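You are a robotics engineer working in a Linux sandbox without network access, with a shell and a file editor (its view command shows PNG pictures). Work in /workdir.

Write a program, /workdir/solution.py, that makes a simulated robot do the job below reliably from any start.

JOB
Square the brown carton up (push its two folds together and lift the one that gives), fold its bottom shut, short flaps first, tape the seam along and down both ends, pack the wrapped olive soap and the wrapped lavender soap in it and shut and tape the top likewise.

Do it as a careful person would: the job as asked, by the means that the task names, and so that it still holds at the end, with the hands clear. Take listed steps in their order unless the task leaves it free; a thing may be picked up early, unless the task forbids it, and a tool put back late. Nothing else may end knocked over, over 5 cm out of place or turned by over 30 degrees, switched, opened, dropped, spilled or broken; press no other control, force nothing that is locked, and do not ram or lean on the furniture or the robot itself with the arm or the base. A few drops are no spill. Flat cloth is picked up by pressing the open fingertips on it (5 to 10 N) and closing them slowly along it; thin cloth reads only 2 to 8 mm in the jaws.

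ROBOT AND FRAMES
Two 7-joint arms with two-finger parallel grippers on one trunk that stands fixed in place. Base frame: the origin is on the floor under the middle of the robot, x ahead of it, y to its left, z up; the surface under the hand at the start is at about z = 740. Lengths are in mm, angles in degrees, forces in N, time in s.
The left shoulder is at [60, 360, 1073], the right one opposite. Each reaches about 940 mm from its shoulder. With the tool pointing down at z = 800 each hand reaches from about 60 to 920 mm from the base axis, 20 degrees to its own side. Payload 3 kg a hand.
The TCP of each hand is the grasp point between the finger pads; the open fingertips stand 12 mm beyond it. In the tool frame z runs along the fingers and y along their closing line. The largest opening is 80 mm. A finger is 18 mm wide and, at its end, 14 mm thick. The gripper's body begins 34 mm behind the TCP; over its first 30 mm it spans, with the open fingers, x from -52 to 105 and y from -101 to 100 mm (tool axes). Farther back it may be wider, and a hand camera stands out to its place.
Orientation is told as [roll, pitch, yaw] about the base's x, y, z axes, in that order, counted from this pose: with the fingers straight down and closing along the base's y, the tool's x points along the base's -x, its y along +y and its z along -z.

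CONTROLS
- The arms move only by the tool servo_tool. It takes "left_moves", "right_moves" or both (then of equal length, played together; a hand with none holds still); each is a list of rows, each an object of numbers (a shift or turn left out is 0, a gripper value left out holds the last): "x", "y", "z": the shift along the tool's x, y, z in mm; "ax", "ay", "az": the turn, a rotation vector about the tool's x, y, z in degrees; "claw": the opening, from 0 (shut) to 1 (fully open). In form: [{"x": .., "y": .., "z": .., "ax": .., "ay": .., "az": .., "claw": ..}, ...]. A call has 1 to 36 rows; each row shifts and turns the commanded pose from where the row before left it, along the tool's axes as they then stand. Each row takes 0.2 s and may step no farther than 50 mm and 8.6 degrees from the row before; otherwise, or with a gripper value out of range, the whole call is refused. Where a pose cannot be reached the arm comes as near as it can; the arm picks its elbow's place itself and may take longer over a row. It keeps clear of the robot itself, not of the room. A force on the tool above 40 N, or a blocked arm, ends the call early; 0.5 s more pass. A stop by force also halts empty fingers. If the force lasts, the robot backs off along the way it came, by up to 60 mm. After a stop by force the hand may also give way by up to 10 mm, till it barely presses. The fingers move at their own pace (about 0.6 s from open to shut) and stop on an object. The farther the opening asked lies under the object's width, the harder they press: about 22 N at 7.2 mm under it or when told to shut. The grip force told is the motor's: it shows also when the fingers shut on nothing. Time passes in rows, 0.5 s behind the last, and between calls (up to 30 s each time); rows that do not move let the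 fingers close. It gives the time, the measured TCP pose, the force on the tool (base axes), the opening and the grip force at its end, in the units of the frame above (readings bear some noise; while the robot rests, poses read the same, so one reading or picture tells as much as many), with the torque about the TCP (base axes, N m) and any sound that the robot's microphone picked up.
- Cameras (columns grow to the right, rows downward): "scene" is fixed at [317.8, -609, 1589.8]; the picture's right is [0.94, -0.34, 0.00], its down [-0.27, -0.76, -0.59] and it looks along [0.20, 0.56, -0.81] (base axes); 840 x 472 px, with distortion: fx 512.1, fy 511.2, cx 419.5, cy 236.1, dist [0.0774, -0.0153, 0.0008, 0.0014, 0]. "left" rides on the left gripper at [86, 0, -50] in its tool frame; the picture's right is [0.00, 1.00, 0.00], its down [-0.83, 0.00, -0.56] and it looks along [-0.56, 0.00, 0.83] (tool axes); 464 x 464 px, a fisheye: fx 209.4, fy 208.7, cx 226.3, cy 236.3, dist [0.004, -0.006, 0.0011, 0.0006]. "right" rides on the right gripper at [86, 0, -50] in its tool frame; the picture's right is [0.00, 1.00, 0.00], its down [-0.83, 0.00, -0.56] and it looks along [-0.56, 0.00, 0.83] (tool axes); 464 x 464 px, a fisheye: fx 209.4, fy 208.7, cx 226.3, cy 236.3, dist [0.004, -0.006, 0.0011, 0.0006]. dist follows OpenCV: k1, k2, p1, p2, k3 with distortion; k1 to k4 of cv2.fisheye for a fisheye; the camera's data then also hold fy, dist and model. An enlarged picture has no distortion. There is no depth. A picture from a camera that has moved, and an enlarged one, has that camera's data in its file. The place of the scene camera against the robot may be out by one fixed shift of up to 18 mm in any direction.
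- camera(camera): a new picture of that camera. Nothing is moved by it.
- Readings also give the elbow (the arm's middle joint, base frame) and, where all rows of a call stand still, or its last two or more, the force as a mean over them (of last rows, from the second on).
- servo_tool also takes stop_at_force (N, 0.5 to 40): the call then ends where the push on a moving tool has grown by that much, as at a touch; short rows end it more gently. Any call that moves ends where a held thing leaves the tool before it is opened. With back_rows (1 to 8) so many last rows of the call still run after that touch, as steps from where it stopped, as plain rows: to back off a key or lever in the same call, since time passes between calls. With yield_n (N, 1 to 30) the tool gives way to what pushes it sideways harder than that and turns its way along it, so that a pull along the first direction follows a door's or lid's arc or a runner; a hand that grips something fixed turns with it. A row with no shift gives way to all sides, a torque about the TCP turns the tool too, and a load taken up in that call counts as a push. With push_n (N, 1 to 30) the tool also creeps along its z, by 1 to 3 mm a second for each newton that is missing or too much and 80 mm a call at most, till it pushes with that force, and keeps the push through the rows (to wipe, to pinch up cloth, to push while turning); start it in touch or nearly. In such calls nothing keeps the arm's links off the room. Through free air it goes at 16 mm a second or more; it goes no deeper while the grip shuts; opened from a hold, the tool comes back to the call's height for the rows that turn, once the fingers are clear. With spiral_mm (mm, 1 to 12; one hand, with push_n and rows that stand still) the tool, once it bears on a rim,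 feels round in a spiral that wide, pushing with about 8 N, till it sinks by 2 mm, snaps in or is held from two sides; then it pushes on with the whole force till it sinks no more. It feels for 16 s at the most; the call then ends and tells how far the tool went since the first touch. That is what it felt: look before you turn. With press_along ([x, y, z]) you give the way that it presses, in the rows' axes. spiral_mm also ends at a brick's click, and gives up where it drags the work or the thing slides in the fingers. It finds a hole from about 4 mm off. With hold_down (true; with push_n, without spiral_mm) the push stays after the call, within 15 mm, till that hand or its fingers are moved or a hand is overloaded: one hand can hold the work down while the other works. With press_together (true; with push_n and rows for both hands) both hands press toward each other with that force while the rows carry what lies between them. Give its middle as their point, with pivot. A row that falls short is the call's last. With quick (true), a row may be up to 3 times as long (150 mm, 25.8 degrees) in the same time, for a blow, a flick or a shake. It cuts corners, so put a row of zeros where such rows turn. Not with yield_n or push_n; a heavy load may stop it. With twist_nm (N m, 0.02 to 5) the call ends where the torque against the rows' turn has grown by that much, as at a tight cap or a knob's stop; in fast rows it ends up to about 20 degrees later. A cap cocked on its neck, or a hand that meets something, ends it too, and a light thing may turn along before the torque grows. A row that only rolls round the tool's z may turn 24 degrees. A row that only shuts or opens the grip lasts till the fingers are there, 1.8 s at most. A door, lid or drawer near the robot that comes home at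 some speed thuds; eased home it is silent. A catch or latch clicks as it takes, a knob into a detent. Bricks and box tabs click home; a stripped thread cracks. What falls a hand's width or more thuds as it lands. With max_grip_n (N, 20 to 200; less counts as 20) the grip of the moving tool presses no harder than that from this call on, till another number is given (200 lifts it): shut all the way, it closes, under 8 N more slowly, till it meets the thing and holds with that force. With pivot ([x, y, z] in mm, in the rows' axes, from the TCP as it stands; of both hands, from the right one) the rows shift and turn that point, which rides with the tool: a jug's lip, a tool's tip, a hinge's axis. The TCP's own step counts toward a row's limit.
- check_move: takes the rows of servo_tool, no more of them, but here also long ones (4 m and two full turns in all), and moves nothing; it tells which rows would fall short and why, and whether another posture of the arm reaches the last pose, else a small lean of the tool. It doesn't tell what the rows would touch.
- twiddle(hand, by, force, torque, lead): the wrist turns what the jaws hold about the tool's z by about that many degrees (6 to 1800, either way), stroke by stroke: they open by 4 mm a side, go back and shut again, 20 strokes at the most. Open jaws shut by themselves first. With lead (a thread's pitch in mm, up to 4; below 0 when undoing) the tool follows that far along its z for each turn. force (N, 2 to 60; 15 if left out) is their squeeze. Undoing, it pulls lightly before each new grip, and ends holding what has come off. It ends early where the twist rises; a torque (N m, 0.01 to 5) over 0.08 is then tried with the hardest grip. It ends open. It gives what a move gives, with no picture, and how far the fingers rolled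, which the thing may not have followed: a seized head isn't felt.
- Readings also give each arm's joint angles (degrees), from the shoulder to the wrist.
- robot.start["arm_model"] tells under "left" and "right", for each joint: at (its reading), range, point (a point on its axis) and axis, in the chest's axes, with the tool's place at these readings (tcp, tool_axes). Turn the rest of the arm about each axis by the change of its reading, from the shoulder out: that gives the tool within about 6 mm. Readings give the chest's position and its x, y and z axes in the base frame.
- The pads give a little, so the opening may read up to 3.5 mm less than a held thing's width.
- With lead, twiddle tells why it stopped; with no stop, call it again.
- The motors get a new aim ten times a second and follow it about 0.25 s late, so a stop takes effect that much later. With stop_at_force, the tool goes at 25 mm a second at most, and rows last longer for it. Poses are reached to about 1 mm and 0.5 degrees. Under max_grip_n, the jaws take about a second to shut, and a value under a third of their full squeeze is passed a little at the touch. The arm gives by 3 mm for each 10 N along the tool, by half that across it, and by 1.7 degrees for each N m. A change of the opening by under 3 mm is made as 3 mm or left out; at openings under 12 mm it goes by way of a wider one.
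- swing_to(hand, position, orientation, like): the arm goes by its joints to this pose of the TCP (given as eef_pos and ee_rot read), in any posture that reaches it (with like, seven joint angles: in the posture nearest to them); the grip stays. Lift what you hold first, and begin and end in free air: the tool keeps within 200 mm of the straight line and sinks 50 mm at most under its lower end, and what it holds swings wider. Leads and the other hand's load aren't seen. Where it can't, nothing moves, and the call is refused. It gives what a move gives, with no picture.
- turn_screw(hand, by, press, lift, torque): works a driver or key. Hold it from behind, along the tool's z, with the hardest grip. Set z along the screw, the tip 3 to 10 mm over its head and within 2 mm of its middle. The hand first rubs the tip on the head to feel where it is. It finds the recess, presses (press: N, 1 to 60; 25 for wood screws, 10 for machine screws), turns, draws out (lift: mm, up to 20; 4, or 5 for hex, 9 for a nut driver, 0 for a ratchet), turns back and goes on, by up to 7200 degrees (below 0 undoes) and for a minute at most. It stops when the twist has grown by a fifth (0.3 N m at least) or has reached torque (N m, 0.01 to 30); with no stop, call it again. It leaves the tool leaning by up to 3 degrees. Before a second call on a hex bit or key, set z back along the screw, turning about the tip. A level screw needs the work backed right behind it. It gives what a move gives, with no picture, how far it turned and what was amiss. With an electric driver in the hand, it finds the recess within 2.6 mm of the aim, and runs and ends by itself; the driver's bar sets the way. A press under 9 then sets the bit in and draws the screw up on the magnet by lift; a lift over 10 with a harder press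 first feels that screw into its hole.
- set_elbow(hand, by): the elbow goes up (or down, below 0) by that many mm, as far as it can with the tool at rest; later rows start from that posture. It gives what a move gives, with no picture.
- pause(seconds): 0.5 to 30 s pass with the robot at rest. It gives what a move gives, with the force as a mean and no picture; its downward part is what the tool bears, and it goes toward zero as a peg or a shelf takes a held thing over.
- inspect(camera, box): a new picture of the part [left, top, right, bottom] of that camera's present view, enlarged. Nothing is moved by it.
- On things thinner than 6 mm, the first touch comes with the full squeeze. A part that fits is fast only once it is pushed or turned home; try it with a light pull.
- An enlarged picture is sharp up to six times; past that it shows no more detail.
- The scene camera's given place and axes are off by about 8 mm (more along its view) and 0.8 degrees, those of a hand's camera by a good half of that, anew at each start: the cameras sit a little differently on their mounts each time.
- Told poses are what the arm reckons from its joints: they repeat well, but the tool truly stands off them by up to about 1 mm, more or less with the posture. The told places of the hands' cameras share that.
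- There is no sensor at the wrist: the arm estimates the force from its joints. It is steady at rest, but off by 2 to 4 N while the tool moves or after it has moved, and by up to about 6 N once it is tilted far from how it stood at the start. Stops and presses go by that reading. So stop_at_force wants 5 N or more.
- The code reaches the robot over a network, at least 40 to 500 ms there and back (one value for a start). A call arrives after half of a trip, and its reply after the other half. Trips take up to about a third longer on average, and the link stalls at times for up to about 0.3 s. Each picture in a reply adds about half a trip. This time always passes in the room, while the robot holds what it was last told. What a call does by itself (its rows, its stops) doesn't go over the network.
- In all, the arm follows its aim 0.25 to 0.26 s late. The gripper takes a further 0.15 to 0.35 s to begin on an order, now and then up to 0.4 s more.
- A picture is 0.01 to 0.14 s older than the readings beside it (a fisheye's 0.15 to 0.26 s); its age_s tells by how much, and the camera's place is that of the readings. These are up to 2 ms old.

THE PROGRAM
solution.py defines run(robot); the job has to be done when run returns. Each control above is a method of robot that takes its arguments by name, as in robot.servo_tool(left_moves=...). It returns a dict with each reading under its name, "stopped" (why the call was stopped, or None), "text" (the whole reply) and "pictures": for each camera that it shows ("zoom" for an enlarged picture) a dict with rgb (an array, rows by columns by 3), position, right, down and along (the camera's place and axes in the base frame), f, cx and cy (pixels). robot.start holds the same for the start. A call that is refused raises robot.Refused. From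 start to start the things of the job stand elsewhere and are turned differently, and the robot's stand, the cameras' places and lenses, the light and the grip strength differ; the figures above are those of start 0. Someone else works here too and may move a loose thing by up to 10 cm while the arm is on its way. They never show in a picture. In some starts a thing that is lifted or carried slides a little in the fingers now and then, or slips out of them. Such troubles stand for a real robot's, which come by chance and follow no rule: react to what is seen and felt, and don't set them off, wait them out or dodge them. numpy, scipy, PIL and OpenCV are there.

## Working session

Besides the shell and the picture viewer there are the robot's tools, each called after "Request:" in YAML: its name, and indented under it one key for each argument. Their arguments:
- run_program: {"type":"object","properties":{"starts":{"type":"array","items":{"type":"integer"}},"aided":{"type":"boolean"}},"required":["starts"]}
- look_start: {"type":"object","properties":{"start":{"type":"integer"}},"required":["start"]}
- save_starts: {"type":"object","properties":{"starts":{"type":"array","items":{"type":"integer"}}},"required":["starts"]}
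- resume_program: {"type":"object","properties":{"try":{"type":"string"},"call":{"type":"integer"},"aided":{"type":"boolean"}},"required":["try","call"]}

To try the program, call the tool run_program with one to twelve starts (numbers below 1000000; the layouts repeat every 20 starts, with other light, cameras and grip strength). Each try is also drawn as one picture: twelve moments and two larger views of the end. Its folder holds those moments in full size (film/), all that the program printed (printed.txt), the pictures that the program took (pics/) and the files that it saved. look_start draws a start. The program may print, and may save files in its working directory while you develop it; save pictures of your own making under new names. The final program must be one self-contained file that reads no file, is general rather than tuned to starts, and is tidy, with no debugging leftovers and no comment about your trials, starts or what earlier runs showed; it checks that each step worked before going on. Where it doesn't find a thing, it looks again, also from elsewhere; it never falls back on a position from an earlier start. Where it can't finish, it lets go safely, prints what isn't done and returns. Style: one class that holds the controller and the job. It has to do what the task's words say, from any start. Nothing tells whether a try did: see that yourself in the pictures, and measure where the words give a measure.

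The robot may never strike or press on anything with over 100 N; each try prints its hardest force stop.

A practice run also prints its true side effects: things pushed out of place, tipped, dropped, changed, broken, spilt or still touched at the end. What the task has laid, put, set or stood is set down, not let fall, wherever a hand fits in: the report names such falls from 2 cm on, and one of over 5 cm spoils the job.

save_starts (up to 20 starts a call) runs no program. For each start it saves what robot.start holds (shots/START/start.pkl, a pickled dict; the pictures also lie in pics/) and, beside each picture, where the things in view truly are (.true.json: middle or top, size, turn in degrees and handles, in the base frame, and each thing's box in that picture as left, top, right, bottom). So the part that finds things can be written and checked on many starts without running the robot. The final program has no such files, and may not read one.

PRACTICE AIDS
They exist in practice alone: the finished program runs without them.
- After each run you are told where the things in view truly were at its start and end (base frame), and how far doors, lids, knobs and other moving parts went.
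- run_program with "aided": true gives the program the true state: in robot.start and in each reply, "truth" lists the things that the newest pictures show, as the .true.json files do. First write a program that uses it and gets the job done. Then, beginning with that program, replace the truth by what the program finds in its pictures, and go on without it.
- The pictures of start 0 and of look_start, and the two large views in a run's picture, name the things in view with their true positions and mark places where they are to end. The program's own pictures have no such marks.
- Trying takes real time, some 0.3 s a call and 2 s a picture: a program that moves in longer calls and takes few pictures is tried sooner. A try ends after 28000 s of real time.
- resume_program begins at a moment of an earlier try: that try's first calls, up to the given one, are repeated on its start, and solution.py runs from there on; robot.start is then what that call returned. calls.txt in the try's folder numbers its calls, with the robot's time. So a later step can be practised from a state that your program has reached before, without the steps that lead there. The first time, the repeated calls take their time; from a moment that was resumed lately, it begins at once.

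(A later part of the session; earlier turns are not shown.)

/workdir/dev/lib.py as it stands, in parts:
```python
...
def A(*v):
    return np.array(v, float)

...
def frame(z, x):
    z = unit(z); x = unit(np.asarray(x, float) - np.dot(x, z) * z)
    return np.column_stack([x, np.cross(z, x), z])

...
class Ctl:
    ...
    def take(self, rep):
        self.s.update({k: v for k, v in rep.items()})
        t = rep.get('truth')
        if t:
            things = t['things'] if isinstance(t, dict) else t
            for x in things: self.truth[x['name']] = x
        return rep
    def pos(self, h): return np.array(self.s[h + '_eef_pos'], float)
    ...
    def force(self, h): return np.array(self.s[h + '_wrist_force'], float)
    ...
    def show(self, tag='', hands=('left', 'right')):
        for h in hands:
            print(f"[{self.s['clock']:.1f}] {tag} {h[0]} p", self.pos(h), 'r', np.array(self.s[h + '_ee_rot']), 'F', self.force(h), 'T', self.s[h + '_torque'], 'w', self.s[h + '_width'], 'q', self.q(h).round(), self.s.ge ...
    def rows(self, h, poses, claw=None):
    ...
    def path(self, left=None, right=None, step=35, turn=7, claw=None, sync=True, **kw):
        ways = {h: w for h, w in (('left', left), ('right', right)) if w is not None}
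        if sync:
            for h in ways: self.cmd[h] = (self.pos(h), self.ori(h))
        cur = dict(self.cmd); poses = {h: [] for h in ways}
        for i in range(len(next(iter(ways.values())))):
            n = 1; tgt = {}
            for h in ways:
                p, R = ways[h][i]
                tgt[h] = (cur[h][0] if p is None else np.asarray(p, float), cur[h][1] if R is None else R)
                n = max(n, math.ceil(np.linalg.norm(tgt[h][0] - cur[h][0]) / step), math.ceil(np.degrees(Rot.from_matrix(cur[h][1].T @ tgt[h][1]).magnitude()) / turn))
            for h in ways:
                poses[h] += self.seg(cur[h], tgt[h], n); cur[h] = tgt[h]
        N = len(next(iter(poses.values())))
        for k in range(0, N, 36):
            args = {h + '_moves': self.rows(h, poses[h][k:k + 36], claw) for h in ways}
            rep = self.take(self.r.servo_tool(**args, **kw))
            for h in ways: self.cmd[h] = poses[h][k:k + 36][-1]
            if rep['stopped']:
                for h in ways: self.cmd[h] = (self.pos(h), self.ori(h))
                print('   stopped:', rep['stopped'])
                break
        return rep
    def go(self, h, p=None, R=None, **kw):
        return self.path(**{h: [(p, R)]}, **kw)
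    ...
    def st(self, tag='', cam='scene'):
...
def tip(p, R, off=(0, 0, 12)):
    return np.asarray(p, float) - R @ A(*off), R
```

Request:
run_program:
  starts: [3]
  aided: true

```text
start 3: the program ran to its end; ended at 57 s after 29 calls; force stops 0; side effects: none; picture: runs/004_start3/film.png
truly, at the start (base frame, mm): brown carton middle [635.0, -75.0, 742.0], turned -90.0 degrees; wrapped olive soap middle [596.0, 251.0, 760.0], turned 125.0 degrees; brown carton inside top [590.0, -75.0, 818.0], turned -90.0 degrees; wrapped lavender soap middle [749.0, 149.0, 760.0], turned -112.0 degrees; brown carton back bottom flap middle [546.0, -225.0, 751.0], turned to 0.0 degrees (shut 90.0, open 0.0); brown carton back wall middle [635.0, -225.0, 751.0], turned to 178.0 degrees (shut 90.0, open 0.0); brown carton right bottom flap middle [550.0, -260.0, 744.0], turned to -0.0 degrees (shut 90.0, open 0.0); brown carton right wall middle [635.0, -260.0, 744.0], turned to 2.0 degrees (shut 90.0, open 0.0); brown carton front bottom flap middle [546.0, -75.0, 742.0], turned to 0.0 degrees (shut 90.0, open 0.0); brown carton back top flap middle [724.0, -225.0, 751.0], turned to 0.0 degrees (shut 90.0, open 0.0); brown carton left bottom flap middle [550.0, -40.0, 748.0], turned to 0.0 degrees (shut 90.0, open 0.0); brown carton left wall middle [635.0, -40.0, 748.0], turned to 2.0 degrees (shut 90.0, open 0.0); brown carton right top flap middle [720.0, -260.0, 744.0], turned to -0.0 degrees (shut 90.0, open 0.0); brown carton front top flap middle [724.0, -75.0, 742.0], turned to 0.0 degrees (shut 90.0, open 0.0); brown carton left top flap middle [720.0, -40.0, 748.0], turned to 0.0 degrees (shut 90.0, open 0.0); red tape gun middle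 [689.0, -486.0, 769.0], turned 10.0 degrees
truly, at the end (base frame, mm): brown carton middle [638.0, -34.0, 742.0], turned -90.0 degrees; wrapped olive soap middle [596.0, 251.0, 760.0], turned 125.0 degrees; brown carton inside top [594.0, -34.0, 818.0], turned -90.0 degrees; wrapped lavender soap middle [749.0, 149.0, 760.0], turned -112.0 degrees; brown carton left wall middle [639.0, 1.0, 748.0], turned to 2.0 degrees (shut 90.0, open 0.0); brown carton left top flap middle [724.0, 0.0, 748.0], turned to 0.1 degrees (shut 90.0, open 0.0); brown carton left bottom flap middle [554.0, 1.0, 748.0], turned to 0.1 degrees (shut 90.0, open 0.0); brown carton front top flap middle [727.0, -35.0, 742.0], turned to 0.1 degrees (shut 90.0, open 0.0); brown carton front bottom flap middle [550.0, -34.0, 742.0], turned to 0.0 degrees (shut 90.0, open 0.0); brown carton right wall middle [637.0, -220.0, 744.0], turned to 2.0 degrees (shut 90.0, open 0.0); brown carton back wall middle [637.0, -184.0, 751.0], turned to 178.0 degrees (shut 90.0, open 0.0); brown carton right top flap middle [722.0, -220.0, 744.0], turned to 0.0 degrees (shut 90.0, open 0.0); red tape gun middle [689.0, -486.0, 769.0], turned 10.0 degrees; brown carton right bottom flap middle [552.0, -219.0, 744.0], turned to 0.0 degrees (shut 90.0, open 0.0); brown carton back top flap middle [726.0, -185.0, 751.0], turned to 0.4 degrees (shut 90.0, open 0.0); brown carton back bottom flap middle [549.0, -184.0, 751.0], turned to 0.4 degrees (shut 90.0, open 0.0)
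truly, parts that move: brown carton back bottom flap turns from 90 (shut) to 0 (open) degrees: 0 at the start, 0 to 0.4 on the way, 0.4 at the end; brown carton back wall turns from 90 (shut) to 0 (open) degrees: 178 at the start, 178 to 178 on the way, 178 at the end; brown carton right bottom flap turns from 90 (shut) to 0 (open) degrees: -0 at the start, -0 to -0 on the way, 0 at the end; brown carton right wall turns from 90 (shut) to 0 (open) degrees: 2 at the start, 2 to 2 on the way, 2 at the end; brown carton front bottom flap turns from 90 (shut) to 0 (open) degrees: 0 at the start, 0 to 0 on the way, 0 at the end; brown carton back top flap turns from 90 (shut) to 0 (open) degrees: 0 at the start, 0 to 0.4 on the way, 0.4 at the end; brown carton left bottom flap turns from 90 (shut) to 0 (open) degrees: 0 at the start, 0 to 0.1 on the way, 0.1 at the end; brown carton left wall turns from 90 (shut) to 0 (open) degrees: 2 at the start, 2 to 2 on the way, 2 at the end
 0.3 -17.3   0.1] T [0.15, 0.08, 0.18] w 80.0 q [  1.  26.   4. 121.  -3.  34. -83.] 
[30] th 35: C [638.0, -53.0, 767.0] yaw -90.0 tilt 13 in [593.0, -35.0, 842.0] walls R2 B178 L2 | bottom l0 r-0 f0 b0 | top l0 rnan f-0 b0 | F [-1.  10.   8.1] [  0.3 -17.3   0.1]
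   stopped: stopped in row 11 (right hand): the force on the tool changed by as much as was asked; the commanded pose now lies on the row's line, as far along as the tool got
[34.2] th 50 l p [638.7  60.6 762.3] r [ -0.1 -14.7 -89.9] F [-0.3 -0.6  0.8] T [0.06, -0.1, 0.19] w 80.0 q [ 10.  45.  17. 106.   5.  25. -73.] stopped in row 11 (right hand): the force on the tool changed by as much as was asked; the commanded pose now lies on the row's line, as far along as the tool got
[34.2] th 50 r p [ 637.1 -292.5  870.8] r [ 0.1  0.8 89.6] F [0.2 1.1 1.7] T [-0.15, 0.06, 0.03] w 80.0 q [  3.  22.   4. 120.  -4.  38. -80.] stopped in row 11 (right hand): the force on the tool changed by as much as was asked; the commanded pose now lies on the row's line, as far along as the tool got
[34] th 50: C [638.0, -34.0, 742.0] yaw -90.0 tilt 0 in [594.0, -34.0, 818.0] walls R2 B178 L2 | bottom l0 r0 f0 b0 | top l0 r0 f0 b0 | F [-0.3 -0.6  0.8] [0.2 1.1 1.7]
[37.9] th 65 l p [639.3  61.  762.1] r [ -0.1 -14.7 -89.9] F [ 0.  -1.2  1.1] T [0.12, -0.09, 0.17] w 80.0 q [ 10.  45.  17. 106.   5.  25. -73.] 
[37.9] th 65 r p [ 636.8 -249.8  889.5] r [ 0.1  0.8 89.5] F [ 1.  -1.8 -0.8] T [0.2, 0.13, -0.04] w 80.0 q [  6.  21.   6. 119.  -4.  40. -76.] 
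[38] th 65: C [638.0, -34.0, 742.0] yaw -90.0 tilt 0 in [594.0, -34.0, 818.0] walls R2 B178 L2 | bottom l0 r0 f0 b0 | top l0 r0 f0 b0 | F [ 0.  -1.2  1.1] [ 1.  -1.8 -0.8]
[41.5] th 80 l p [639.3  61.  762.1] r [ -0.1 -14.7 -89.9] F [ 0.1 -1.2  1.3] T [0.14, -0.13, 0.17] w 80.0 q [ 10.  45.  17. 106.   5.  25. -73.] 
[41.5] th 80 r p [ 636.  -210.4  901.4] r [ 0.1  0.8 89.5] F [-0.4 -0.6  0.9] T [0.04, -0.1, 0.01] w 80.0 q [  8.  21.   7. 117.  -5.  42. -72.] 
[42] th 80: C [638.0, -34.0, 742.0] yaw -90.0 tilt 0 in [594.0, -34.0, 818.0] walls R2 B178 L2 | bottom l0 r0 f0 b0 | top l0 r0 f0 b0 | F [ 0.1 -1.2  1.3] [-0.4 -0.6  0.9]
[45] released: C [638.0, -34.0, 742.0] yaw -90.0 tilt 0 in [594.0, -34.0, 818.0] walls R2 B178 L2 | bottom l0 r0 f0 b0 | top l0 r0 f0 b0 | F [-0.1 -1.2  1.3] [ 1.3  1.  -1. ]
[45] 10 s: C [638.0, -34.0, 742.0] yaw -90.0 tilt 0 in [594.0, -34.0, 818.0] walls R2 B178 L2 | bottom l0 r0 f0 b0 | top l0 r0 f0 b0 | F [-0.1 -1.2  1.3] [ 1.3  1.  -1. ]
```

```bash
cd /workdir && sed -i "s/self.s.get('stopped') or '')/('STOP' if self.s.get('stopped') else ''))/; s/print('   stopped:', rep\['stopped'\])/print('   stopped:', rep['stopped'][:90])/" dev/lib.py && cut -c1-150 runs/004_start3/printed.txt | head -32; ls runs/004_start3/pics | grep png | tr '\n' ' '
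```

```text
[3.5]  l p [635.1  62.8 871.5] r [  0. -15. -90.] F [ 0.2 -0.7  0.9] T [0.29, 0.02, 0.03] w 80.0 q [  8.  31.  19. 110.   8.  34. -73.] 
[3.5]  r p [ 634.5 -365.   871.6] r [ 0.1  0.  90.2] F [0.5 1.5 0.6] T [0.0, 0.05, -0.04] w 80.0 q [ -3.  21.   2. 122.  -2.  37. -90.] 
[5.3]  l p [635.   63.2 771. ] r [ -0.1 -15.  -90. ] F [-0.3 -0.9  1.4] T [0.17, -0.04, 0.03] w 80.0 q [  9.  43.  17. 108.   6.  25. -74.] 
[5.3]  r p [ 635.4 -365.   771.9] r [ 0.1  0.  90.1] F [ 0.6 -0.9  1.3] T [0.12, -0.02, -0.03] w 80.0 q [ -3.  34.   2. 120.  -3.  26. -89.] 
   stopped: stopped in row 8 (left hand): the force on the tool changed by as much as was asked; the commanded pose now lies on the row's line, as far
[7.7] touch l p [635.2  63.3 753.9] r [ -0.1 -15.  -89.9] F [-0.9  0.4  0.7] T [-0.06, -0.1, 0.15] w 80.0 q [  9.  46.  17. 107.   5.  24. -74.] stopp
   stopped: stopped in row 9 (right hand): the force on the tool changed by as much as was asked; the commanded pose now lies on the row's line, as fa
[12.1] touch r p [ 635.5 -364.3  752. ] r [ 0.1  0.  89.6] F [ 0.9 -2.3  1.9] T [0.1, 0.07, 0.02] w 80.0 q [ -3.  37.   2. 119.  -3.  24. -88.] stoppe
[13] before: C [635.0, -75.0, 742.0] yaw -90.0 tilt 0 in [590.0, -75.0, 818.0] walls Rnan B178 L2 | bottom l0 r-0 f0 b0 | top l0 rnan f0 b0 | F [-0.3 
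   stopped: stopped in row 20 (right hand): the force on the tool changed by as much as was asked; the commanded pose now lies on the row's line, as f
[18.4] push l p [635.5  51.1 756.2] r [ -0.1 -15.  -90. ] F [-0.2  0.7  0.9] T [0.04, -0.02, 0.19] w 80.0 q [ 10.  46.  17. 106.   5.  24. -73.] stopp
[18.4] push r p [ 636.  -340.4  753.6] r [ 0.1  0.  89.7] F [-0.2 -1.5 -0.5] T [0.19, -0.03, -0.08] w 80.0 q [ -1.  37.   2. 119.  -3.  24. -85.] stop
[18] pushed: C [636.0, -71.0, 742.0] yaw -90.0 tilt 0 in [592.0, -71.0, 818.0] walls Rnan B178 L2 | bottom l0 r-0 f0 b0 | top l0 rnan f0 b0 | F [-0.2 
[20.2] th 3 l p [635.6  51.5 756.1] r [ -0.1 -14.9 -90. ] F [-0.1  2.2  0.8] T [0.03, -0.01, 0.15] w 80.0 q [ 10.  46.  17. 106.   5.  24. -73.] 
[20.2] th 3 r p [ 635.6 -339.5  760.7] r [ 0.   0.  89.7] F [ 0.  -2.9 -2.5] T [0.09, -0.02, -0.16] w 80.0 q [ -1.  36.   2. 119.  -3.  25. -85.] 
[20] th 3: C [636.0, -70.0, 743.0] yaw -90.0 tilt 1 in [592.0, -69.0, 820.0] walls Rnan B178 L2 | bottom l0 r-0 f0 b0 | top l0 rnan f0 b0 | F [-0.1  2
[22.4] th 8 l p [635.5  51.7 756.6] r [ -0.1 -15.  -90. ] F [-0.3  2.7  2.7] T [0.04, -0.04, 0.21] w 80.0 q [ 10.  46.  17. 106.   5.  24. -73.] 
[22.4] th 8 r p [ 636.1 -338.   774.3] r [ 0.1  0.1 89.8] F [-0.7 -5.1 -1.7] T [0.14, -0.16, 0.09] w 80.0 q [ -1.  34.   2. 120.  -3.  26. -85.] 
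[22] th 8: C [637.0, -69.0, 747.0] yaw -90.0 tilt 3 in [592.0, -65.0, 824.0] walls Rnan B178 L2 | bottom l0 r-0 f0 b0 | top l0 rnan f0 b0 | F [-0.3  2
[24.7] th 15 l p [635.7  51.9 757.1] r [ -0.1 -15.  -89.9] F [0.1 3.3 3.5] T [0.03, 0.01, 0.19] w 80.0 q [ 10.  46.  17. 106.   5.  24. -73.] 
[24.7] th 15 r p [ 636.2 -334.3  793. ] r [ 0.1  0.1 89.7] F [-0.7 -5.3 -2. ] T [0.01, -0.08, 0.04] w 80.0 q [ -0.  32.   3. 120.  -3.  28. -85.] 
[25] th 15: C [637.0, -67.0, 753.0] yaw -90.0 tilt 6 in [592.0, -59.0, 829.0] walls Rnan B178 L2 | bottom l0 r-0 f0 b0 | top l0 rnan f-0 b0 | F [0.1 3
[27.5] th 25 l p [636.4  52.8 758.4] r [ -0.1 -14.9 -89.9] F [0.  5.6 6.1] T [0.05, 0.0, 0.17] w 80.0 q [ 10.  46.  17. 106.   5.  24. -73.] 
[27.5] th 25 r p [ 636.2 -325.6  816.9] r [ 0.1  0.2 89.7] F [-0.2 -8.4 -0.2] T [-0.01, -0.01, 0.07] w 80.0 q [  0.  28.   3. 121.  -3.  31. -84.] 
[28] th 25: C [637.0, -60.0, 760.0] yaw -90.0 tilt 10 in [592.0, -47.0, 836.0] walls Rnan B178 L2 | bottom l0 r-0 f0 b0 | top l0 rnan f-0 b0 | F [0.  
[30.3] th 35 l p [637.1  55.1 759.4] r [ -0.1 -14.9 -89.9] F [-1.  10.   8.1] T [0.09, -0.05, 0.12] w 80.0 q [ 10.  45.  17. 106.   5.  24. -73.] 
[30.3] th 35 r p [ 636.9 -314.2  841.4] r [ 0.1  0.3 89.7] F [  0.3 -17.3   0.1] T [0.15, 0.08, 0.18] w 80.0 q [  1.  26.   4. 121.  -3.  34. -83.] 
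[30] th 35: C [638.0, -53.0, 767.0] yaw -90.0 tilt 13 in [593.0, -35.0, 842.0] walls R2 B178 L2 | bottom l0 r-0 f0 b0 | top l0 rnan f-0 b0 | F [-1.  1
   stopped: stopped in row 11 (right hand): the force on the tool changed by as much as was asked; the commanded pose now lies on the row's line, as f
[34.2] th 50 l p [638.7  60.6 762.3] r [ -0.1 -14.7 -89.9] F [-0.3 -0.6  0.8] T [0.06, -0.1, 0.19] w 80.0 q [ 10.  45.  17. 106.   5.  25. -73.] stopp
[34.2] th 50 r p [ 637.1 -292.5  870.8] r [ 0.1  0.8 89.6] F [0.2 1.1 1.7] T [-0.15, 0.06, 0.03] w 80.0 q [  3.  22.   4. 120.  -4.  38. -80.] stopped
[34] th 50: C [638.0, -34.0, 742.0] yaw -90.0 tilt 0 in [594.0, -34.0, 818.0] walls R2 B178 L2 | bottom l0 r0 f0 b0 | top l0 r0 f0 b0 | F [-0.3 -0.6  
000_left.png 000_right.png 000_scene.png 009_scene.png 011_scene.png 013_scene.png 015_scene.png 017_scene.png 019_scene.png 021_scene.png 023_scene.png 025_scene.png 027_scene.png 029_scene.png 032_scene.png 
```

View /workdir/runs/004_start3/film.png

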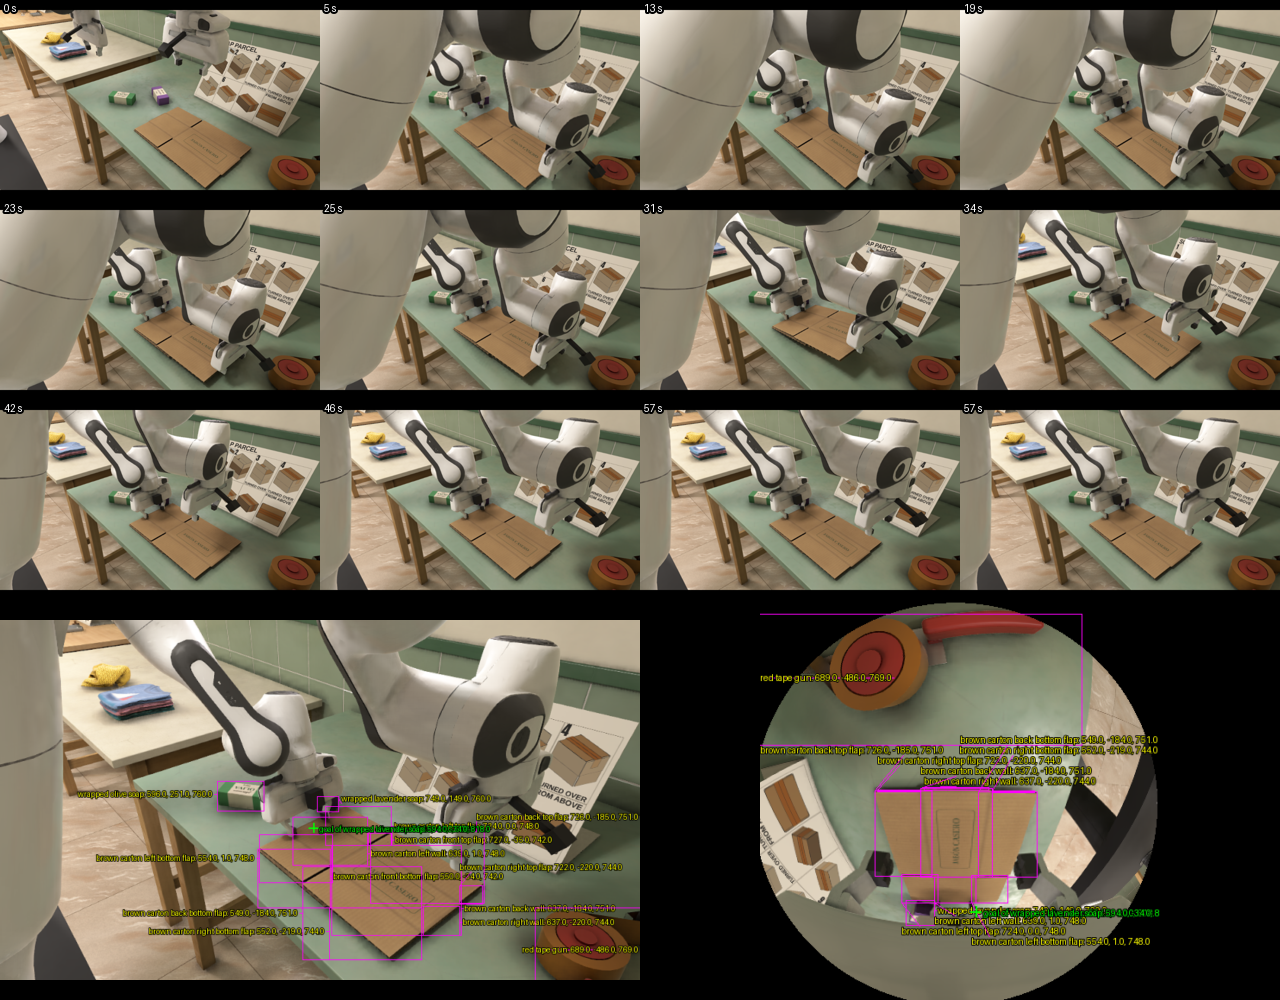

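```bash
cd /workdir && cat > dev/e1.py <<'EOF'
def run(robot):
    c = Ctl(robot)
    C = A(635, -75, 740); e = A(0, -1, 0); n = A(1, 0, 0)
    RL = frame(-Z, -e)
    RR = frame(-Z, e)
    c.path(left=[tip(C - e * 130 + Z * 120, RL)], right=[tip(C + e * 280 + Z * 120, RR)])
    c.path(left=[tip(C - e * 130 + Z * 10, RL)], right=[tip(C + e * 280 + Z * 10, RR)], step=20)
    c.path(left=[tip(C - e * 130 + Z * 1.5, RL), tip(C - e * 121 + Z * 1.5, RL)], right=[tip(C + e * 280 + Z * 1.5, RR), tip(C + e * 272 + Z * 1.5, RR)], step=3, sync=False); c.show()
    for k in range(9):
        c.go('right', c.cmd['right'][0] - e * 1.5, c.cmd['right'][1], sync=False)
        r = robot.pause(seconds=0.5); c.take(r)
        print(k, c.pos('left'), c.pos('right'), c.force('left'), c.force('right'))
        if k > 2: c.st(f'k {k}')
    c.st('end', 'right')
EOF
cat dev/lib.py dev/e1.py > solution.py
```

```text
(no output)
```

Request:
run_program:
  starts: [3]
  aided: true

```text
start 3: the program ran to its end; ended at 33 s after 28 calls; force stops 0; side effects: parcel is still touched; parcel right is still touched; parcel back is still touched; parcel left is still touched; picture: runs/005_start3/film.png
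truly, at the start (base frame, mm): brown carton middle [635.0, -75.0, 742.0], turned -90.0 degrees; wrapped olive soap middle [596.0, 251.0, 760.0], turned 125.0 degrees; brown carton inside top [590.0, -75.0, 818.0], turned -90.0 degrees; wrapped lavender soap middle [749.0, 149.0, 760.0], turned -112.0 degrees; brown carton back bottom flap middle [546.0, -225.0, 751.0], turned to 0.0 degrees (shut 90.0, open 0.0); brown carton back wall middle [635.0, -225.0, 751.0], turned to 178.0 degrees (shut 90.0, open 0.0); brown carton right bottom flap middle [550.0, -260.0, 744.0], turned to -0.0 degrees (shut 90.0, open 0.0); brown carton right wall middle [635.0, -260.0, 744.0], turned to 2.0 degrees (shut 90.0, open 0.0); brown carton front bottom flap middle [546.0, -75.0, 742.0], turned to 0.0 degrees (shut 90.0, open 0.0); brown carton back top flap middle [724.0, -225.0, 751.0], turned to 0.0 degrees (shut 90.0, open 0.0); brown carton left bottom flap middle [550.0, -40.0, 748.0], turned to 0.0 degrees (shut 90.0, open 0.0); brown carton left wall middle [635.0, -40.0, 748.0], turned to 2.0 degrees (shut 90.0, open 0.0); brown carton right top flap middle [720.0, -260.0, 744.0], turned to -0.0 degrees (shut 90.0, open 0.0); brown carton front top flap middle [724.0, -75.0, 742.0], turned to 0.0 degrees (shut 90.0, open 0.0); brown carton left top flap middle [720.0, -40.0, 748.0], turned to 0.0 degrees (shut 90.0, open 0.0); red tape gun middle [689.0, -486.0, 769.0], turned 10.0 degrees
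truly, at the end (base frame, mm): brown carton middle [636.0, -69.0, 742.0], turned -90.0 degrees; wrapped olive soap middle [596.0, 251.0, 760.0], turned 125.0 degrees; brown carton inside top [591.0, -68.0, 818.0], turned -90.0 degrees; wrapped lavender soap middle [749.0, 149.0, 760.0], turned -112.0 degrees; brown carton left wall middle [636.0, -34.0, 748.0], turned to 2.0 degrees (shut 90.0, open 0.0); brown carton right wall middle [635.0, -254.0, 744.0], turned to 2.0 degrees (shut 90.0, open 0.0); brown carton left bottom flap middle [551.0, -33.0, 748.0], turned to 0.0 degrees (shut 90.0, open 0.0); brown carton right top flap middle [720.0, -254.0, 744.0], turned to -0.0 degrees (shut 90.0, open 0.0); brown carton back wall middle [635.0, -219.0, 751.0], turned to 178.0 degrees (shut 90.0, open 0.0); brown carton left top flap middle [721.0, -34.0, 748.0], turned to 0.0 degrees (shut 90.0, open 0.0); brown carton right bottom flap middle [550.0, -253.0, 744.0], turned to -0.0 degrees (shut 90.0, open 0.0); brown carton back top flap middle [724.0, -219.0, 751.0], turned to 0.0 degrees (shut 90.0, open 0.0); brown carton front bottom flap middle [547.0, -68.0, 742.0], turned to 0.0 degrees (shut 90.0, open 0.0); brown carton back bottom flap middle [546.0, -218.0, 751.0], turned to 0.0 degrees (shut 90.0, open 0.0); brown carton front top flap middle [725.0, -69.0, 742.0], turned to 0.0 degrees (shut 90.0, open 0.0); red tape gun middle [689.0, -486.0, 769.0], turned 10.0 degrees
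truly, parts that move: brown carton back bottom flap turns from 90 (shut) to 0 (open) degrees: 0 at the start, 0 to 0 on the way, 0 at the end; brown carton back wall turns from 90 (shut) to 0 (open) degrees: 178 at the start, 178 to 178 on the way, 178 at the end; brown carton right bottom flap turns from 90 (shut) to 0 (open) degrees: -0 at the start, -0 to -0 on the way, -0 at the end; brown carton right wall turns from 90 (shut) to 0 (open) degrees: 2 at the start, 2 to 2 on the way, 2 at the end; brown carton front bottom flap turns from 90 (shut) to 0 (open) degrees: 0 at the start, 0 to 0 on the way, 0 at the end; brown carton back top flap turns from 90 (shut) to 0 (open) degrees: 0 at the start, 0 to 0 on the way, 0 at the end; brown carton left bottom flap turns from 90 (shut) to 0 (open) degrees: 0 at the start, 0 to 0 on the way, 0 at the end; brown carton left wall turns from 90 (shut) to 0 (open) degrees: 2 at the start, 2 to 2 on the way, 2 at the end
[7.5]  l p [635.   45.7 753.3] r [  0.1  -0.1 -90. ] F [-1.7  0.   0.7] T [-0.03, -0.18, 0.1] w 80.0 q [ 16.  47.  13. 100. -16.  35. -51.] 
[7.5]  r p [ 635.3 -347.3  753.4] r [ 0.   0.1 89.5] F [ 0.4 -0.3 -0.5] T [0.06, 0.01, -0.07] w 80.0 q [ -1.  37.   2. 119.  -4.  24. -86.] 
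0 [635.2  45.9 753.4] [ 635.4 -345.4  753.5] [-1.9  0.3  0.4] [ 0.4 -0.6  0. ]
1 [635.2  45.9 753.4] [ 635.5 -343.8  753.2] [-2.   0.2  0.6] [ 0.3 -1.4 -0.1]
2 [635.2  46.1 753.4] [ 635.6 -342.8  753.3] [-1.8  1.1  0.5] [ 0.  -2.3  0.1]
3 [635.2  46.5 753.6] [ 635.4 -342.2  753.5] [-1.6  2.7  0.4] [-0.2 -3.8 -0.2]
[17] k 3: C [636.0, -73.0, 742.0] yaw -90.0 tilt 0 in [591.0, -72.0, 818.0] walls Rnan B178 L2 | bottom l0 r-0 f0 b0 | top l0 rnan f0 b0 | F [-1.6  2.7  0.4] [-0.2 -3.8 -0.2]
4 [635.4  47.2 753.4] [ 635.2 -341.2  753.4] [-2.1  4.8  0.3] [ 0.1 -5.7  0.1]
[20] k 4: C [636.0, -72.0, 742.0] yaw -90.0 tilt 0 in [591.0, -72.0, 818.0] walls Rnan B178 L2 | bottom l0 r-0 f0 b0 | top l0 rnan f0 b0 | F [-2.1  4.8  0.3] [ 0.1 -5.7  0.1]
5 [635.4  47.7 753.4] [ 634.7 -340.6  753.3] [-2.2  5.6  0.6] [ 0.  -6.9 -0.1]
[23] k 5: C [636.0, -71.0, 742.0] yaw -90.0 tilt 0 in [591.0, -71.0, 818.0] walls Rnan B178 L2 | bottom l0 r-0 f0 b0 | top l0 rnan f0 b0 | F [-2.2  5.6  0.6] [ 0.  -6.9 -0.1]
6 [635.5  48.7 753.4] [ 635.6 -339.7  753.4] [-1.6  7.1  0.9] [-0.2 -8.5 -0.2]
[26] k 6: C [636.0, -70.0, 742.0] yaw -90.0 tilt 0 in [591.0, -70.0, 818.0] walls Rnan B178 L2 | bottom l0 r-0 f0 b0 | top l0 rnan f0 b0 | F [-1.6  7.1  0.9] [-0.2 -8.5 -0.2]
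7 [635.7  49.3 753.5] [ 635.5 -339.1  753.3] [-1.5  8.1  1.1] [ 0.  -9.6  0. ]
[29] k 7: C [636.0, -70.0, 742.0] yaw -90.0 tilt 0 in [591.0, -70.0, 818.0] walls Rnan B178 L2 | bottom l0 r-0 f0 b0 | top l0 rnan f0 b0 | F [-1.5  8.1  1.1] [ 0.  -9.6  0. ]
8 [635.6  50.4 753.5] [ 635.3 -338.1  753.4] [-2.  10.1  1.7] [ -0.1 -12.2  -0.3]
[32] k 8: C [636.0, -69.0, 742.0] yaw -90.0 tilt 0 in [591.0, -68.0, 818.0] walls Rnan B178 L2 | bottom l0 r-0 f0 b0 | top l0 rnan f0 b0 | F [-2.  10.1  1.7] [ -0.1 -12.2  -0.3]
[32] end: C [636.0, -69.0, 742.0] yaw -90.0 tilt 0 in [591.0, -68.0, 818.0] walls R2 B178 L2 | bottom l0 r-0 f0 b0 | top l0 r-0 f0 b0 | F [-2.  10.1  1.7] [ -0.1 -12.2  -0.3]
```

```bash
cd /workdir && cat > dev/e1.py <<'EOF'
def run(robot):
    c = Ctl(robot)
    C = A(635, -75, 740); e = A(0, -1, 0); n = A(1, 0, 0)
    for k in range(7):
        r = c.path(right=[(c.pos('right') - e * 2, None)], left=[(c.pos('left') + e * 2, None)], step=1)
        print(k, c.pos('left'), c.pos('right'), c.force('left'), c.force('right'), c.s['left_ee_rot'], c.s['right_ee_rot'])
        T = c.st(f'k {k}', 'right')
        if r['stopped'] or T['brown carton back wall']['now'] < 170: break
EOF
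cat dev/lib.py dev/e1.py > solution.py
```

```text
(no output)
```

Request:
resume_program:
  try: "005_start3"
  call: 27
  aided: true

```text
start 3: the program ran to its end; ended at 45 s after 14 calls; force stops 0; side effects: parcel is still touched; parcel right is still touched; parcel back is still touched; parcel left is still touched; picture: runs/006_start3/film.png
truly, at the start (base frame, mm): brown carton middle [635.0, -75.0, 742.0], turned -90.0 degrees; wrapped olive soap middle [596.0, 251.0, 760.0], turned 125.0 degrees; brown carton inside top [590.0, -75.0, 818.0], turned -90.0 degrees; wrapped lavender soap middle [749.0, 149.0, 760.0], turned -112.0 degrees; brown carton back bottom flap middle [546.0, -225.0, 751.0], turned to 0.0 degrees (shut 90.0, open 0.0); brown carton back wall middle [635.0, -225.0, 751.0], turned to 178.0 degrees (shut 90.0, open 0.0); brown carton right bottom flap middle [550.0, -260.0, 744.0], turned to -0.0 degrees (shut 90.0, open 0.0); brown carton right wall middle [635.0, -260.0, 744.0], turned to 2.0 degrees (shut 90.0, open 0.0); brown carton front bottom flap middle [546.0, -75.0, 742.0], turned to 0.0 degrees (shut 90.0, open 0.0); brown carton back top flap middle [724.0, -225.0, 751.0], turned to 0.0 degrees (shut 90.0, open 0.0); brown carton left bottom flap middle [550.0, -40.0, 748.0], turned to 0.0 degrees (shut 90.0, open 0.0); brown carton left wall middle [635.0, -40.0, 748.0], turned to 2.0 degrees (shut 90.0, open 0.0); brown carton right top flap middle [720.0, -260.0, 744.0], turned to -0.0 degrees (shut 90.0, open 0.0); brown carton front top flap middle [724.0, -75.0, 742.0], turned to 0.0 degrees (shut 90.0, open 0.0); brown carton left top flap middle [720.0, -40.0, 748.0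], turned to 0.0 degrees (shut 90.0, open 0.0); red tape gun middle [689.0, -486.0, 769.0], turned 10.0 degrees
truly, at the end (base frame, mm): brown carton middle [638.0, -69.0, 742.0], turned -91.0 degrees; wrapped olive soap middle [596.0, 251.0, 760.0], turned 125.0 degrees; brown carton inside top [594.0, -68.0, 818.0], turned -91.0 degrees; wrapped lavender soap middle [749.0, 149.0, 760.0], turned -112.0 degrees; brown carton left wall middle [639.0, -34.0, 748.0], turned to 2.1 degrees (shut 90.0, open 0.0); brown carton right wall middle [636.0, -254.0, 745.0], turned to 2.1 degrees (shut 90.0, open 0.0); brown carton left bottom flap middle [554.0, -33.0, 748.0], turned to 0.0 degrees (shut 90.0, open 0.0); brown carton right top flap middle [721.0, -255.0, 744.0], turned to -0.0 degrees (shut 90.0, open 0.0); brown carton back wall middle [637.0, -219.0, 751.0], turned to 177.9 degrees (shut 90.0, open 0.0); brown carton left top flap middle [724.0, -35.0, 748.0], turned to 0.0 degrees (shut 90.0, open 0.0); brown carton right bottom flap middle [551.0, -253.0, 745.0], turned to -0.0 degrees (shut 90.0, open 0.0); brown carton back top flap middle [726.0, -220.0, 751.0], turned to 0.0 degrees (shut 90.0, open 0.0); brown carton front bottom flap middle [550.0, -68.0, 742.0], turned to 0.0 degrees (shut 90.0, open 0.0); brown carton back bottom flap middle [548.0, -218.0, 751.0], turned to 0.0 degrees (shut 90.0, open 0.0); brown carton front top flap middle [727.0, -70.0, 742.0], turned to 0.0 degrees (shut 90.0, open 0.0); red tape gun middle [689.0, -486.0, 769.0], turned 10.0 degrees
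truly, parts that move: brown carton back bottom flap turns from 90 (shut) to 0 (open) degrees: 0 at the start, 0 to 0 on the way, 0 at the end; brown carton back wall turns from 90 (shut) to 0 (open) degrees: 178 at the start, 177.9 to 178 on the way, 177.9 at the end; brown carton right bottom flap turns from 90 (shut) to 0 (open) degrees: -0 at the start, -0 to -0 on the way, -0 at the end; brown carton right wall turns from 90 (shut) to 0 (open) degrees: 2 at the start, 2 to 2.1 on the way, 2.1 at the end; brown carton front bottom flap turns from 90 (shut) to 0 (open) degrees: 0 at the start, 0 to 0 on the way, 0 at the end; brown carton back top flap turns from 90 (shut) to 0 (open) degrees: 0 at the start, 0 to 0 on the way, 0 at the end; brown carton left bottom flap turns from 90 (shut) to 0 (open) degrees: 0 at the start, 0 to 0 on the way, 0 at the end; brown carton left wall turns from 90 (shut) to 0 (open) degrees: 2 at the start, 2 to 2.1 on the way, 2.1 at the end
0 [636.8  50.2 753.5] [ 635.6 -338.1  753.6] [-2.7 14.4  2.5] [ -0.3 -15.3   0. ] [0.1, 0.3, -90.2] [0.0, 0.4, 89.6]
[33] k 0: C [637.0, -69.0, 742.0] yaw -90.0 tilt 0 in [592.0, -68.0, 818.0] walls R2 B178 L2 | bottom l0 r-0 f0 b0 | top l0 r-0 f0 b0 | F [-2.7 14.4  2.5] [ -0.3 -15.3   0. ]
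1 [636.9  50.2 753.5] [ 635.3 -338.   753.6] [-1.6 17.3  2.5] [  0.1 -18.8  -0.2] [0.0, 0.4, -90.3] [0.0, 0.4, 89.6]
[35] k 1: C [637.0, -69.0, 742.0] yaw -90.0 tilt 0 in [592.0, -68.0, 818.0] walls R2 B178 L2 | bottom l0 r-0 f0 b0 | top l0 r-0 f0 b0 | F [-1.6 17.3  2.5] [  0.1 -18.8  -0.2]
2 [637.1  50.2 753.4] [ 635.5 -338.1  753.6] [-3.6 23.3  4. ] [  0.1 -23.8   0.1] [0.0, 0.6, -90.3] [0.1, 0.5, 89.5]
[37] k 2: C [637.0, -69.0, 742.0] yaw -91.0 tilt 0 in [593.0, -68.0, 818.0] walls R2 B178 L2 | bottom l0 r-0 f0 b0 | top l0 r-0 f0 b0 | F [-3.6 23.3  4. ] [  0.1 -23.8   0.1]
3 [637.4  50.1 753.4] [ 635.5 -338.2  753.7] [-4.2 27.3  5.2] [  0.  -26.4   0.1] [0.0, 0.7, -90.3] [0.1, 0.6, 89.5]
[39] k 3: C [637.0, -69.0, 742.0] yaw -91.0 tilt 0 in [593.0, -69.0, 818.0] walls R2 B178 L2 | bottom l0 r-0 f0 b0 | top l0 r-0 f0 b0 | F [-4.2 27.3  5.2] [  0.  -26.4   0.1]
4 [637.6  50.1 753.4] [ 635.4 -338.   753.6] [-2.9 29.   5.3] [  0.2 -32.   -0.3] [0.0, 0.8, -90.4] [0.1, 0.7, 89.4]
[41] k 4: C [637.0, -69.0, 742.0] yaw -91.0 tilt 0 in [593.0, -68.0, 818.0] walls R2 B178 L2 | bottom l0 r-0 f0 b0 | top l0 r-0 f0 b0 | F [-2.9 29.   5.3] [  0.2 -32.   -0.3]
5 [638.3  50.  753.5] [ 635.6 -337.9  753.7] [-4.7 34.9  6.5] [  0.2 -34.6  -0.1] [0.0, 1.0, -90.4] [0.1, 0.7, 89.4]
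[42] k 5: C [638.0, -69.0, 742.0] yaw -91.0 tilt 0 in [593.0, -68.0, 818.0] walls R2 B178 L2 | bottom l0 r-0 f0 b0 | top l0 r-0 f0 b0 | F [-4.7 34.9  6.5] [  0.2 -34.6  -0.1]
6 [638.8  49.9 753.5] [ 636.1 -337.9  754. ] [-4.4 38.2  6.9] [ -0.6 -39.2   0.8] [0.0, 1.2, -90.4] [0.1, 0.8, 89.4]
[44] k 6: C [638.0, -69.0, 742.0] yaw -91.0 tilt 0 in [594.0, -68.0, 818.0] walls R2 B178 L2 | bottom l0 r-0 f0 b0 | top l0 r-0 f0 b0 | F [-4.4 38.2  6.9] [ -0.6 -39.2   0.8]
```

```bash
cd /workdir && cat > dev/e1.py <<'EOF'
def run(robot):
    c = Ctl(robot)
    C = A(635, -75, 740); e = A(0, -1, 0); n = A(1, 0, 0)
    RL = frame(-Z + e * math.tan(math.radians(5)), -e)
    RR = frame(-Z + e * math.tan(math.radians(15)), e)
    c.path(left=[tip(C - e * 130 + Z * 120, RL)], right=[tip(C + e * 280 + Z * 120, RR)])
    c.path(left=[tip(C - e * 130 + Z * 10, RL)], right=[tip(C + e * 280 + Z * 10, RR)], step=20)
    c.path(left=[tip(C - e * 130 + Z * 0.3, RL), tip(C - e * 121 + Z * 0.3, RL)], right=[tip(C + e * 280 + Z * 4, RR), tip(C + e * 272 + Z * 4, RR)], step=3, sync=False); c.show()
    for k in range(11):
        r = c.path(right=[(c.pos('right') - e * 2, None)], left=[(c.pos('left') + e * 2, None)], step=1)
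        print(k, c.pos('left'), c.pos('right'), c.force('left'), c.force('right'), c.s['left_ee_rot'], c.s['right_ee_rot'])
        if k < 3: continue
        T = c.st(f'k {k}', 'left')
        if r['stopped'] or T['brown carton back wall']['now'] < 170: break
EOF
cat dev/lib.py dev/e1.py > solution.py
```

```text
(no output)
```

Request:
run_program:
  starts: [3]
  aided: true

```text
start 3: the program ran to its end; ended at 26 s after 22 calls; force stops 1, the hardest at 40 N; side effects: parcel is still touched; parcel back is still touched; picture: runs/007_start3/film.png
truly, at the start (base frame, mm): brown carton middle [635.0, -75.0, 742.0], turned -90.0 degrees; wrapped olive soap middle [596.0, 251.0, 760.0], turned 125.0 degrees; brown carton inside top [590.0, -75.0, 818.0], turned -90.0 degrees; wrapped lavender soap middle [749.0, 149.0, 760.0], turned -112.0 degrees; brown carton back bottom flap middle [546.0, -225.0, 751.0], turned to 0.0 degrees (shut 90.0, open 0.0); brown carton back wall middle [635.0, -225.0, 751.0], turned to 178.0 degrees (shut 90.0, open 0.0); brown carton right bottom flap middle [550.0, -260.0, 744.0], turned to -0.0 degrees (shut 90.0, open 0.0); brown carton right wall middle [635.0, -260.0, 744.0], turned to 2.0 degrees (shut 90.0, open 0.0); brown carton front bottom flap middle [546.0, -75.0, 742.0], turned to 0.0 degrees (shut 90.0, open 0.0); brown carton back top flap middle [724.0, -225.0, 751.0], turned to 0.0 degrees (shut 90.0, open 0.0); brown carton left bottom flap middle [550.0, -40.0, 748.0], turned to 0.0 degrees (shut 90.0, open 0.0); brown carton left wall middle [635.0, -40.0, 748.0], turned to 2.0 degrees (shut 90.0, open 0.0); brown carton right top flap middle [720.0, -260.0, 744.0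], turned to -0.0 degrees (shut 90.0, open 0.0); brown carton front top flap middle [724.0, -75.0, 742.0], turned to 0.0 degrees (shut 90.0, open 0.0); brown carton left top flap middle [720.0, -40.0, 748.0], turned to 0.0 degrees (shut 90.0, open 0.0); red tape gun middle [689.0, -486.0, 769.0], turned 10.0 degrees
truly, at the end (base frame, mm): brown carton middle [638.0, -74.0, 742.0], turned -91.0 degrees; wrapped olive soap middle [596.0, 251.0, 760.0], turned 125.0 degrees; brown carton inside top [593.0, -73.0, 818.0], turned -91.0 degrees; wrapped lavender soap middle [749.0, 149.0, 760.0], turned -112.0 degrees; brown carton right wall middle [636.0, -259.0, 744.0], turned to 2.0 degrees (shut 90.0, open 0.0); brown carton left wall middle [638.0, -39.0, 748.0], turned to 2.0 degrees (shut 90.0, open 0.0); brown carton back wall middle [636.0, -224.0, 751.0], turned to 178.0 degrees (shut 90.0, open 0.0); brown carton left bottom flap middle [553.0, -38.0, 748.0], turned to 0.0 degrees (shut 90.0, open 0.0); brown carton right top flap middle [721.0, -260.0, 744.0], turned to -0.0 degrees (shut 90.0, open 0.0); brown carton right bottom flap middle [551.0, -258.0, 744.0], turned to -0.0 degrees (shut 90.0, open 0.0); brown carton left top flap middle [723.0, -40.0, 748.0], turned to 0.0 degrees (shut 90.0, open 0.0); brown carton back top flap middle [725.0, -225.0, 751.0], turned to 0.0 degrees (shut 90.0, open 0.0); brown carton back bottom flap middle [547.0, -223.0, 751.0], turned to 0.0 degrees (shut 90.0, open 0.0); brown carton front bottom flap middle [549.0, -73.0, 742.0], turned to 0.0 degrees (shut 90.0, open 0.0); brown carton front top flap middle [726.0, -75.0, 742.0], turned to 0.1 degrees (shut 90.0, open 0.0); red tape gun middle [689.0, -486.0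, 769.0], turned 10.0 degrees
truly, parts that move: brown carton back bottom flap turns from 90 (shut) to 0 (open) degrees: 0 at the start, 0 to 0 on the way, 0 at the end; brown carton back wall turns from 90 (shut) to 0 (open) degrees: 178 at the start, 178 to 178 on the way, 178 at the end; brown carton right bottom flap turns from 90 (shut) to 0 (open) degrees: -0 at the start, -0 to -0 on the way, -0 at the end; brown carton right wall turns from 90 (shut) to 0 (open) degrees: 2 at the start, 2 to 2 on the way, 2 at the end; brown carton front bottom flap turns from 90 (shut) to 0 (open) degrees: 0 at the start, 0 to 0 on the way, 0 at the end; brown carton back top flap turns from 90 (shut) to 0 (open) degrees: 0 at the start, 0 to 0 on the way, 0 at the end; brown carton left bottom flap turns from 90 (shut) to 0 (open) degrees: 0 at the start, 0 to 0 on the way, 0 at the end; brown carton left wall turns from 90 (shut) to 0 (open) degrees: 2 at the start, 2 to 2 on the way, 2 at the end
4] [-0.2, -4.8, -90.0] [0.1, 15.2, 89.9]
3 [635.4  45.9 753. ] [ 635.2 -342.3  756.5] [-2.1 15.2  3.2] [  0.2 -13.5   0.6] [-0.2, -4.7, -90.0] [0.1, 15.2, 89.8]
[13] k 3: C [636.0, -74.0, 742.0] yaw -90.0 tilt 0 in [591.0, -74.0, 818.0] walls R2 B178 L2 | bottom l0 r-0 f0 b0 | top l0 r-0 f0 b0 | F [-2.1 15.2  3.2] [  0.2 -13.5   0.6]
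4 [636.1  46.  752.9] [ 634.9 -342.2  756.5] [-2.2 19.1  2.9] [  0.9 -18.6   1.3] [-0.3, -4.5, -90.1] [0.1, 15.3, 89.7]
[14] k 4: C [636.0, -74.0, 742.0] yaw -90.0 tilt 0 in [592.0, -74.0, 818.0] walls R2 B178 L2 | bottom l0 r-0 f0 b0 | top l0 r-0 f0 b0 | F [-2.2 19.1  2.9] [  0.9 -18.6   1.3]
5 [636.4  45.9 752.9] [ 634.8 -342.2  756.5] [-3.7 22.4  4.2] [  0.2 -22.3   1.4] [-0.3, -4.4, -90.2] [0.1, 15.4, 89.6]
[16] k 5: C [637.0, -74.0, 742.0] yaw -90.0 tilt 0 in [592.0, -74.0, 818.0] walls R2 B178 L2 | bottom l0 r-0 f0 b0 | top l0 r-0 f0 b0 | F [-3.7 22.4  4.2] [  0.2 -22.3   1.4]
6 [636.6  45.8 752.9] [ 634.9 -342.2  756.5] [-3.9 26.1  4.7] [  0.4 -24.9   2. ] [-0.3, -4.3, -90.2] [0.1, 15.5, 89.6]
[18] k 6: C [637.0, -74.0, 742.0] yaw -90.0 tilt 0 in [592.0, -74.0, 818.0] walls R2 B178 L2 | bottom l0 r-0 f0 b0 | top l0 r-0 f0 b0 | F [-3.9 26.1  4.7] [  0.4 -24.9   2. ]
7 [637.   45.6 753.2] [ 634.9 -342.2  756.5] [-3.9 30.4  5.3] [  0.9 -30.2   2. ] [-0.3, -4.2, -90.3] [0.1, 15.6, 89.6]
[20] k 7: C [637.0, -74.0, 742.0] yaw -90.0 tilt 0 in [592.0, -74.0, 818.0] walls R2 B178 L2 | bottom l0 r-0 f0 b0 | top l0 r-0 f0 b0 | F [-3.9 30.4  5.3] [  0.9 -30.2   2. ]
8 [637.3  45.6 753.2] [ 634.7 -342.1  756.5] [-4.5 33.3  6. ] [  0.8 -32.5   2.4] [-0.3, -4.1, -90.3] [0.1, 15.7, 89.5]
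[22] k 8: C [637.0, -74.0, 742.0] yaw -91.0 tilt 0 in [593.0, -74.0, 818.0] walls R2 B178 L2 | bottom l0 r-0 f0 b0 | top l0 r-0 f0 b0 | F [-4.5 33.3  6. ] [  0.8 -32.5   2.4]
9 [637.7  45.9 753. ] [ 634.6 -342.2  756.5] [-4.7 37.2  7. ] [  0.2 -36.3   2.9] [-0.3, -3.9, -90.4] [0.1, 15.8, 89.4]
[23] k 9: C [637.0, -74.0, 742.0] yaw -91.0 tilt 0 in [593.0, -74.0, 818.0] walls R2 B178 L2 | bottom l0 r-0 f0 b0 | top l0 r-0 f0 b0 | F [-4.7 37.2  7. ] [  0.2 -36.3   2.9]
   stopped: stopped in row 2 (left hand): the force on the tool passed its limit at 40 N (the readings
10 [637.8  46.4 752.8] [ 634.3 -342.6  756.3] [-0.4  2.1  1.6] [ 0.2 -1.4 -0.6] [-0.3, -3.8, -90.5] [0.1, 15.9, 89.5]
[25] k 10: C [638.0, -74.0, 742.0] yaw -91.0 tilt 0 in [593.0, -73.0, 819.0] walls R2 B178 L2 | bottom l0 r-0 f0 b0 | top l0 r-0 f0 b0 | F [-0.4  2.1  1.6] [ 0.2 -1.4 -0.6]
```

```bash
cd /workdir && grep -n servo runs/007_start3/calls.txt | tr '\n' ';' && cat > dev/e1.py <<'EOF'
def run(robot):
    c = Ctl(robot)
    C = A(635, -75, 740); e = A(0, -1, 0); n = A(1, 0, 0)
    for k in range(9):
        r = c.path(right=[(c.pos('right') + Z * (2 if k < 4 else 5), None)], step=1)
        print(k, c.pos('left'), c.pos('right'), c.force('left'), c.force('right'))
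        T = c.st(f'k {k}', 'left')
        if r['stopped'] or T['brown carton back wall']['now'] < 170: break
EOF
cat dev/lib.py dev/e1.py > solution.py
```

```text
1:1 3.4 s servo_tool;2:2 5.4 s servo_tool;3:3 7.7 s servo_tool;4:4 9.0 s servo_tool;5:5 10.2 s servo_tool;6:6 11.5 s servo_tool;7:7 12.7 s servo_tool;9:9 14.5 s servo_tool;11:11 16.2 s servo_tool;13:13 18.0 s servo_tool;15:15 19.8 s servo_tool;17:17 21.5 s servo_tool;19:19 23.2 s servo_tool;21:21 25.1 s servo_tool;
```

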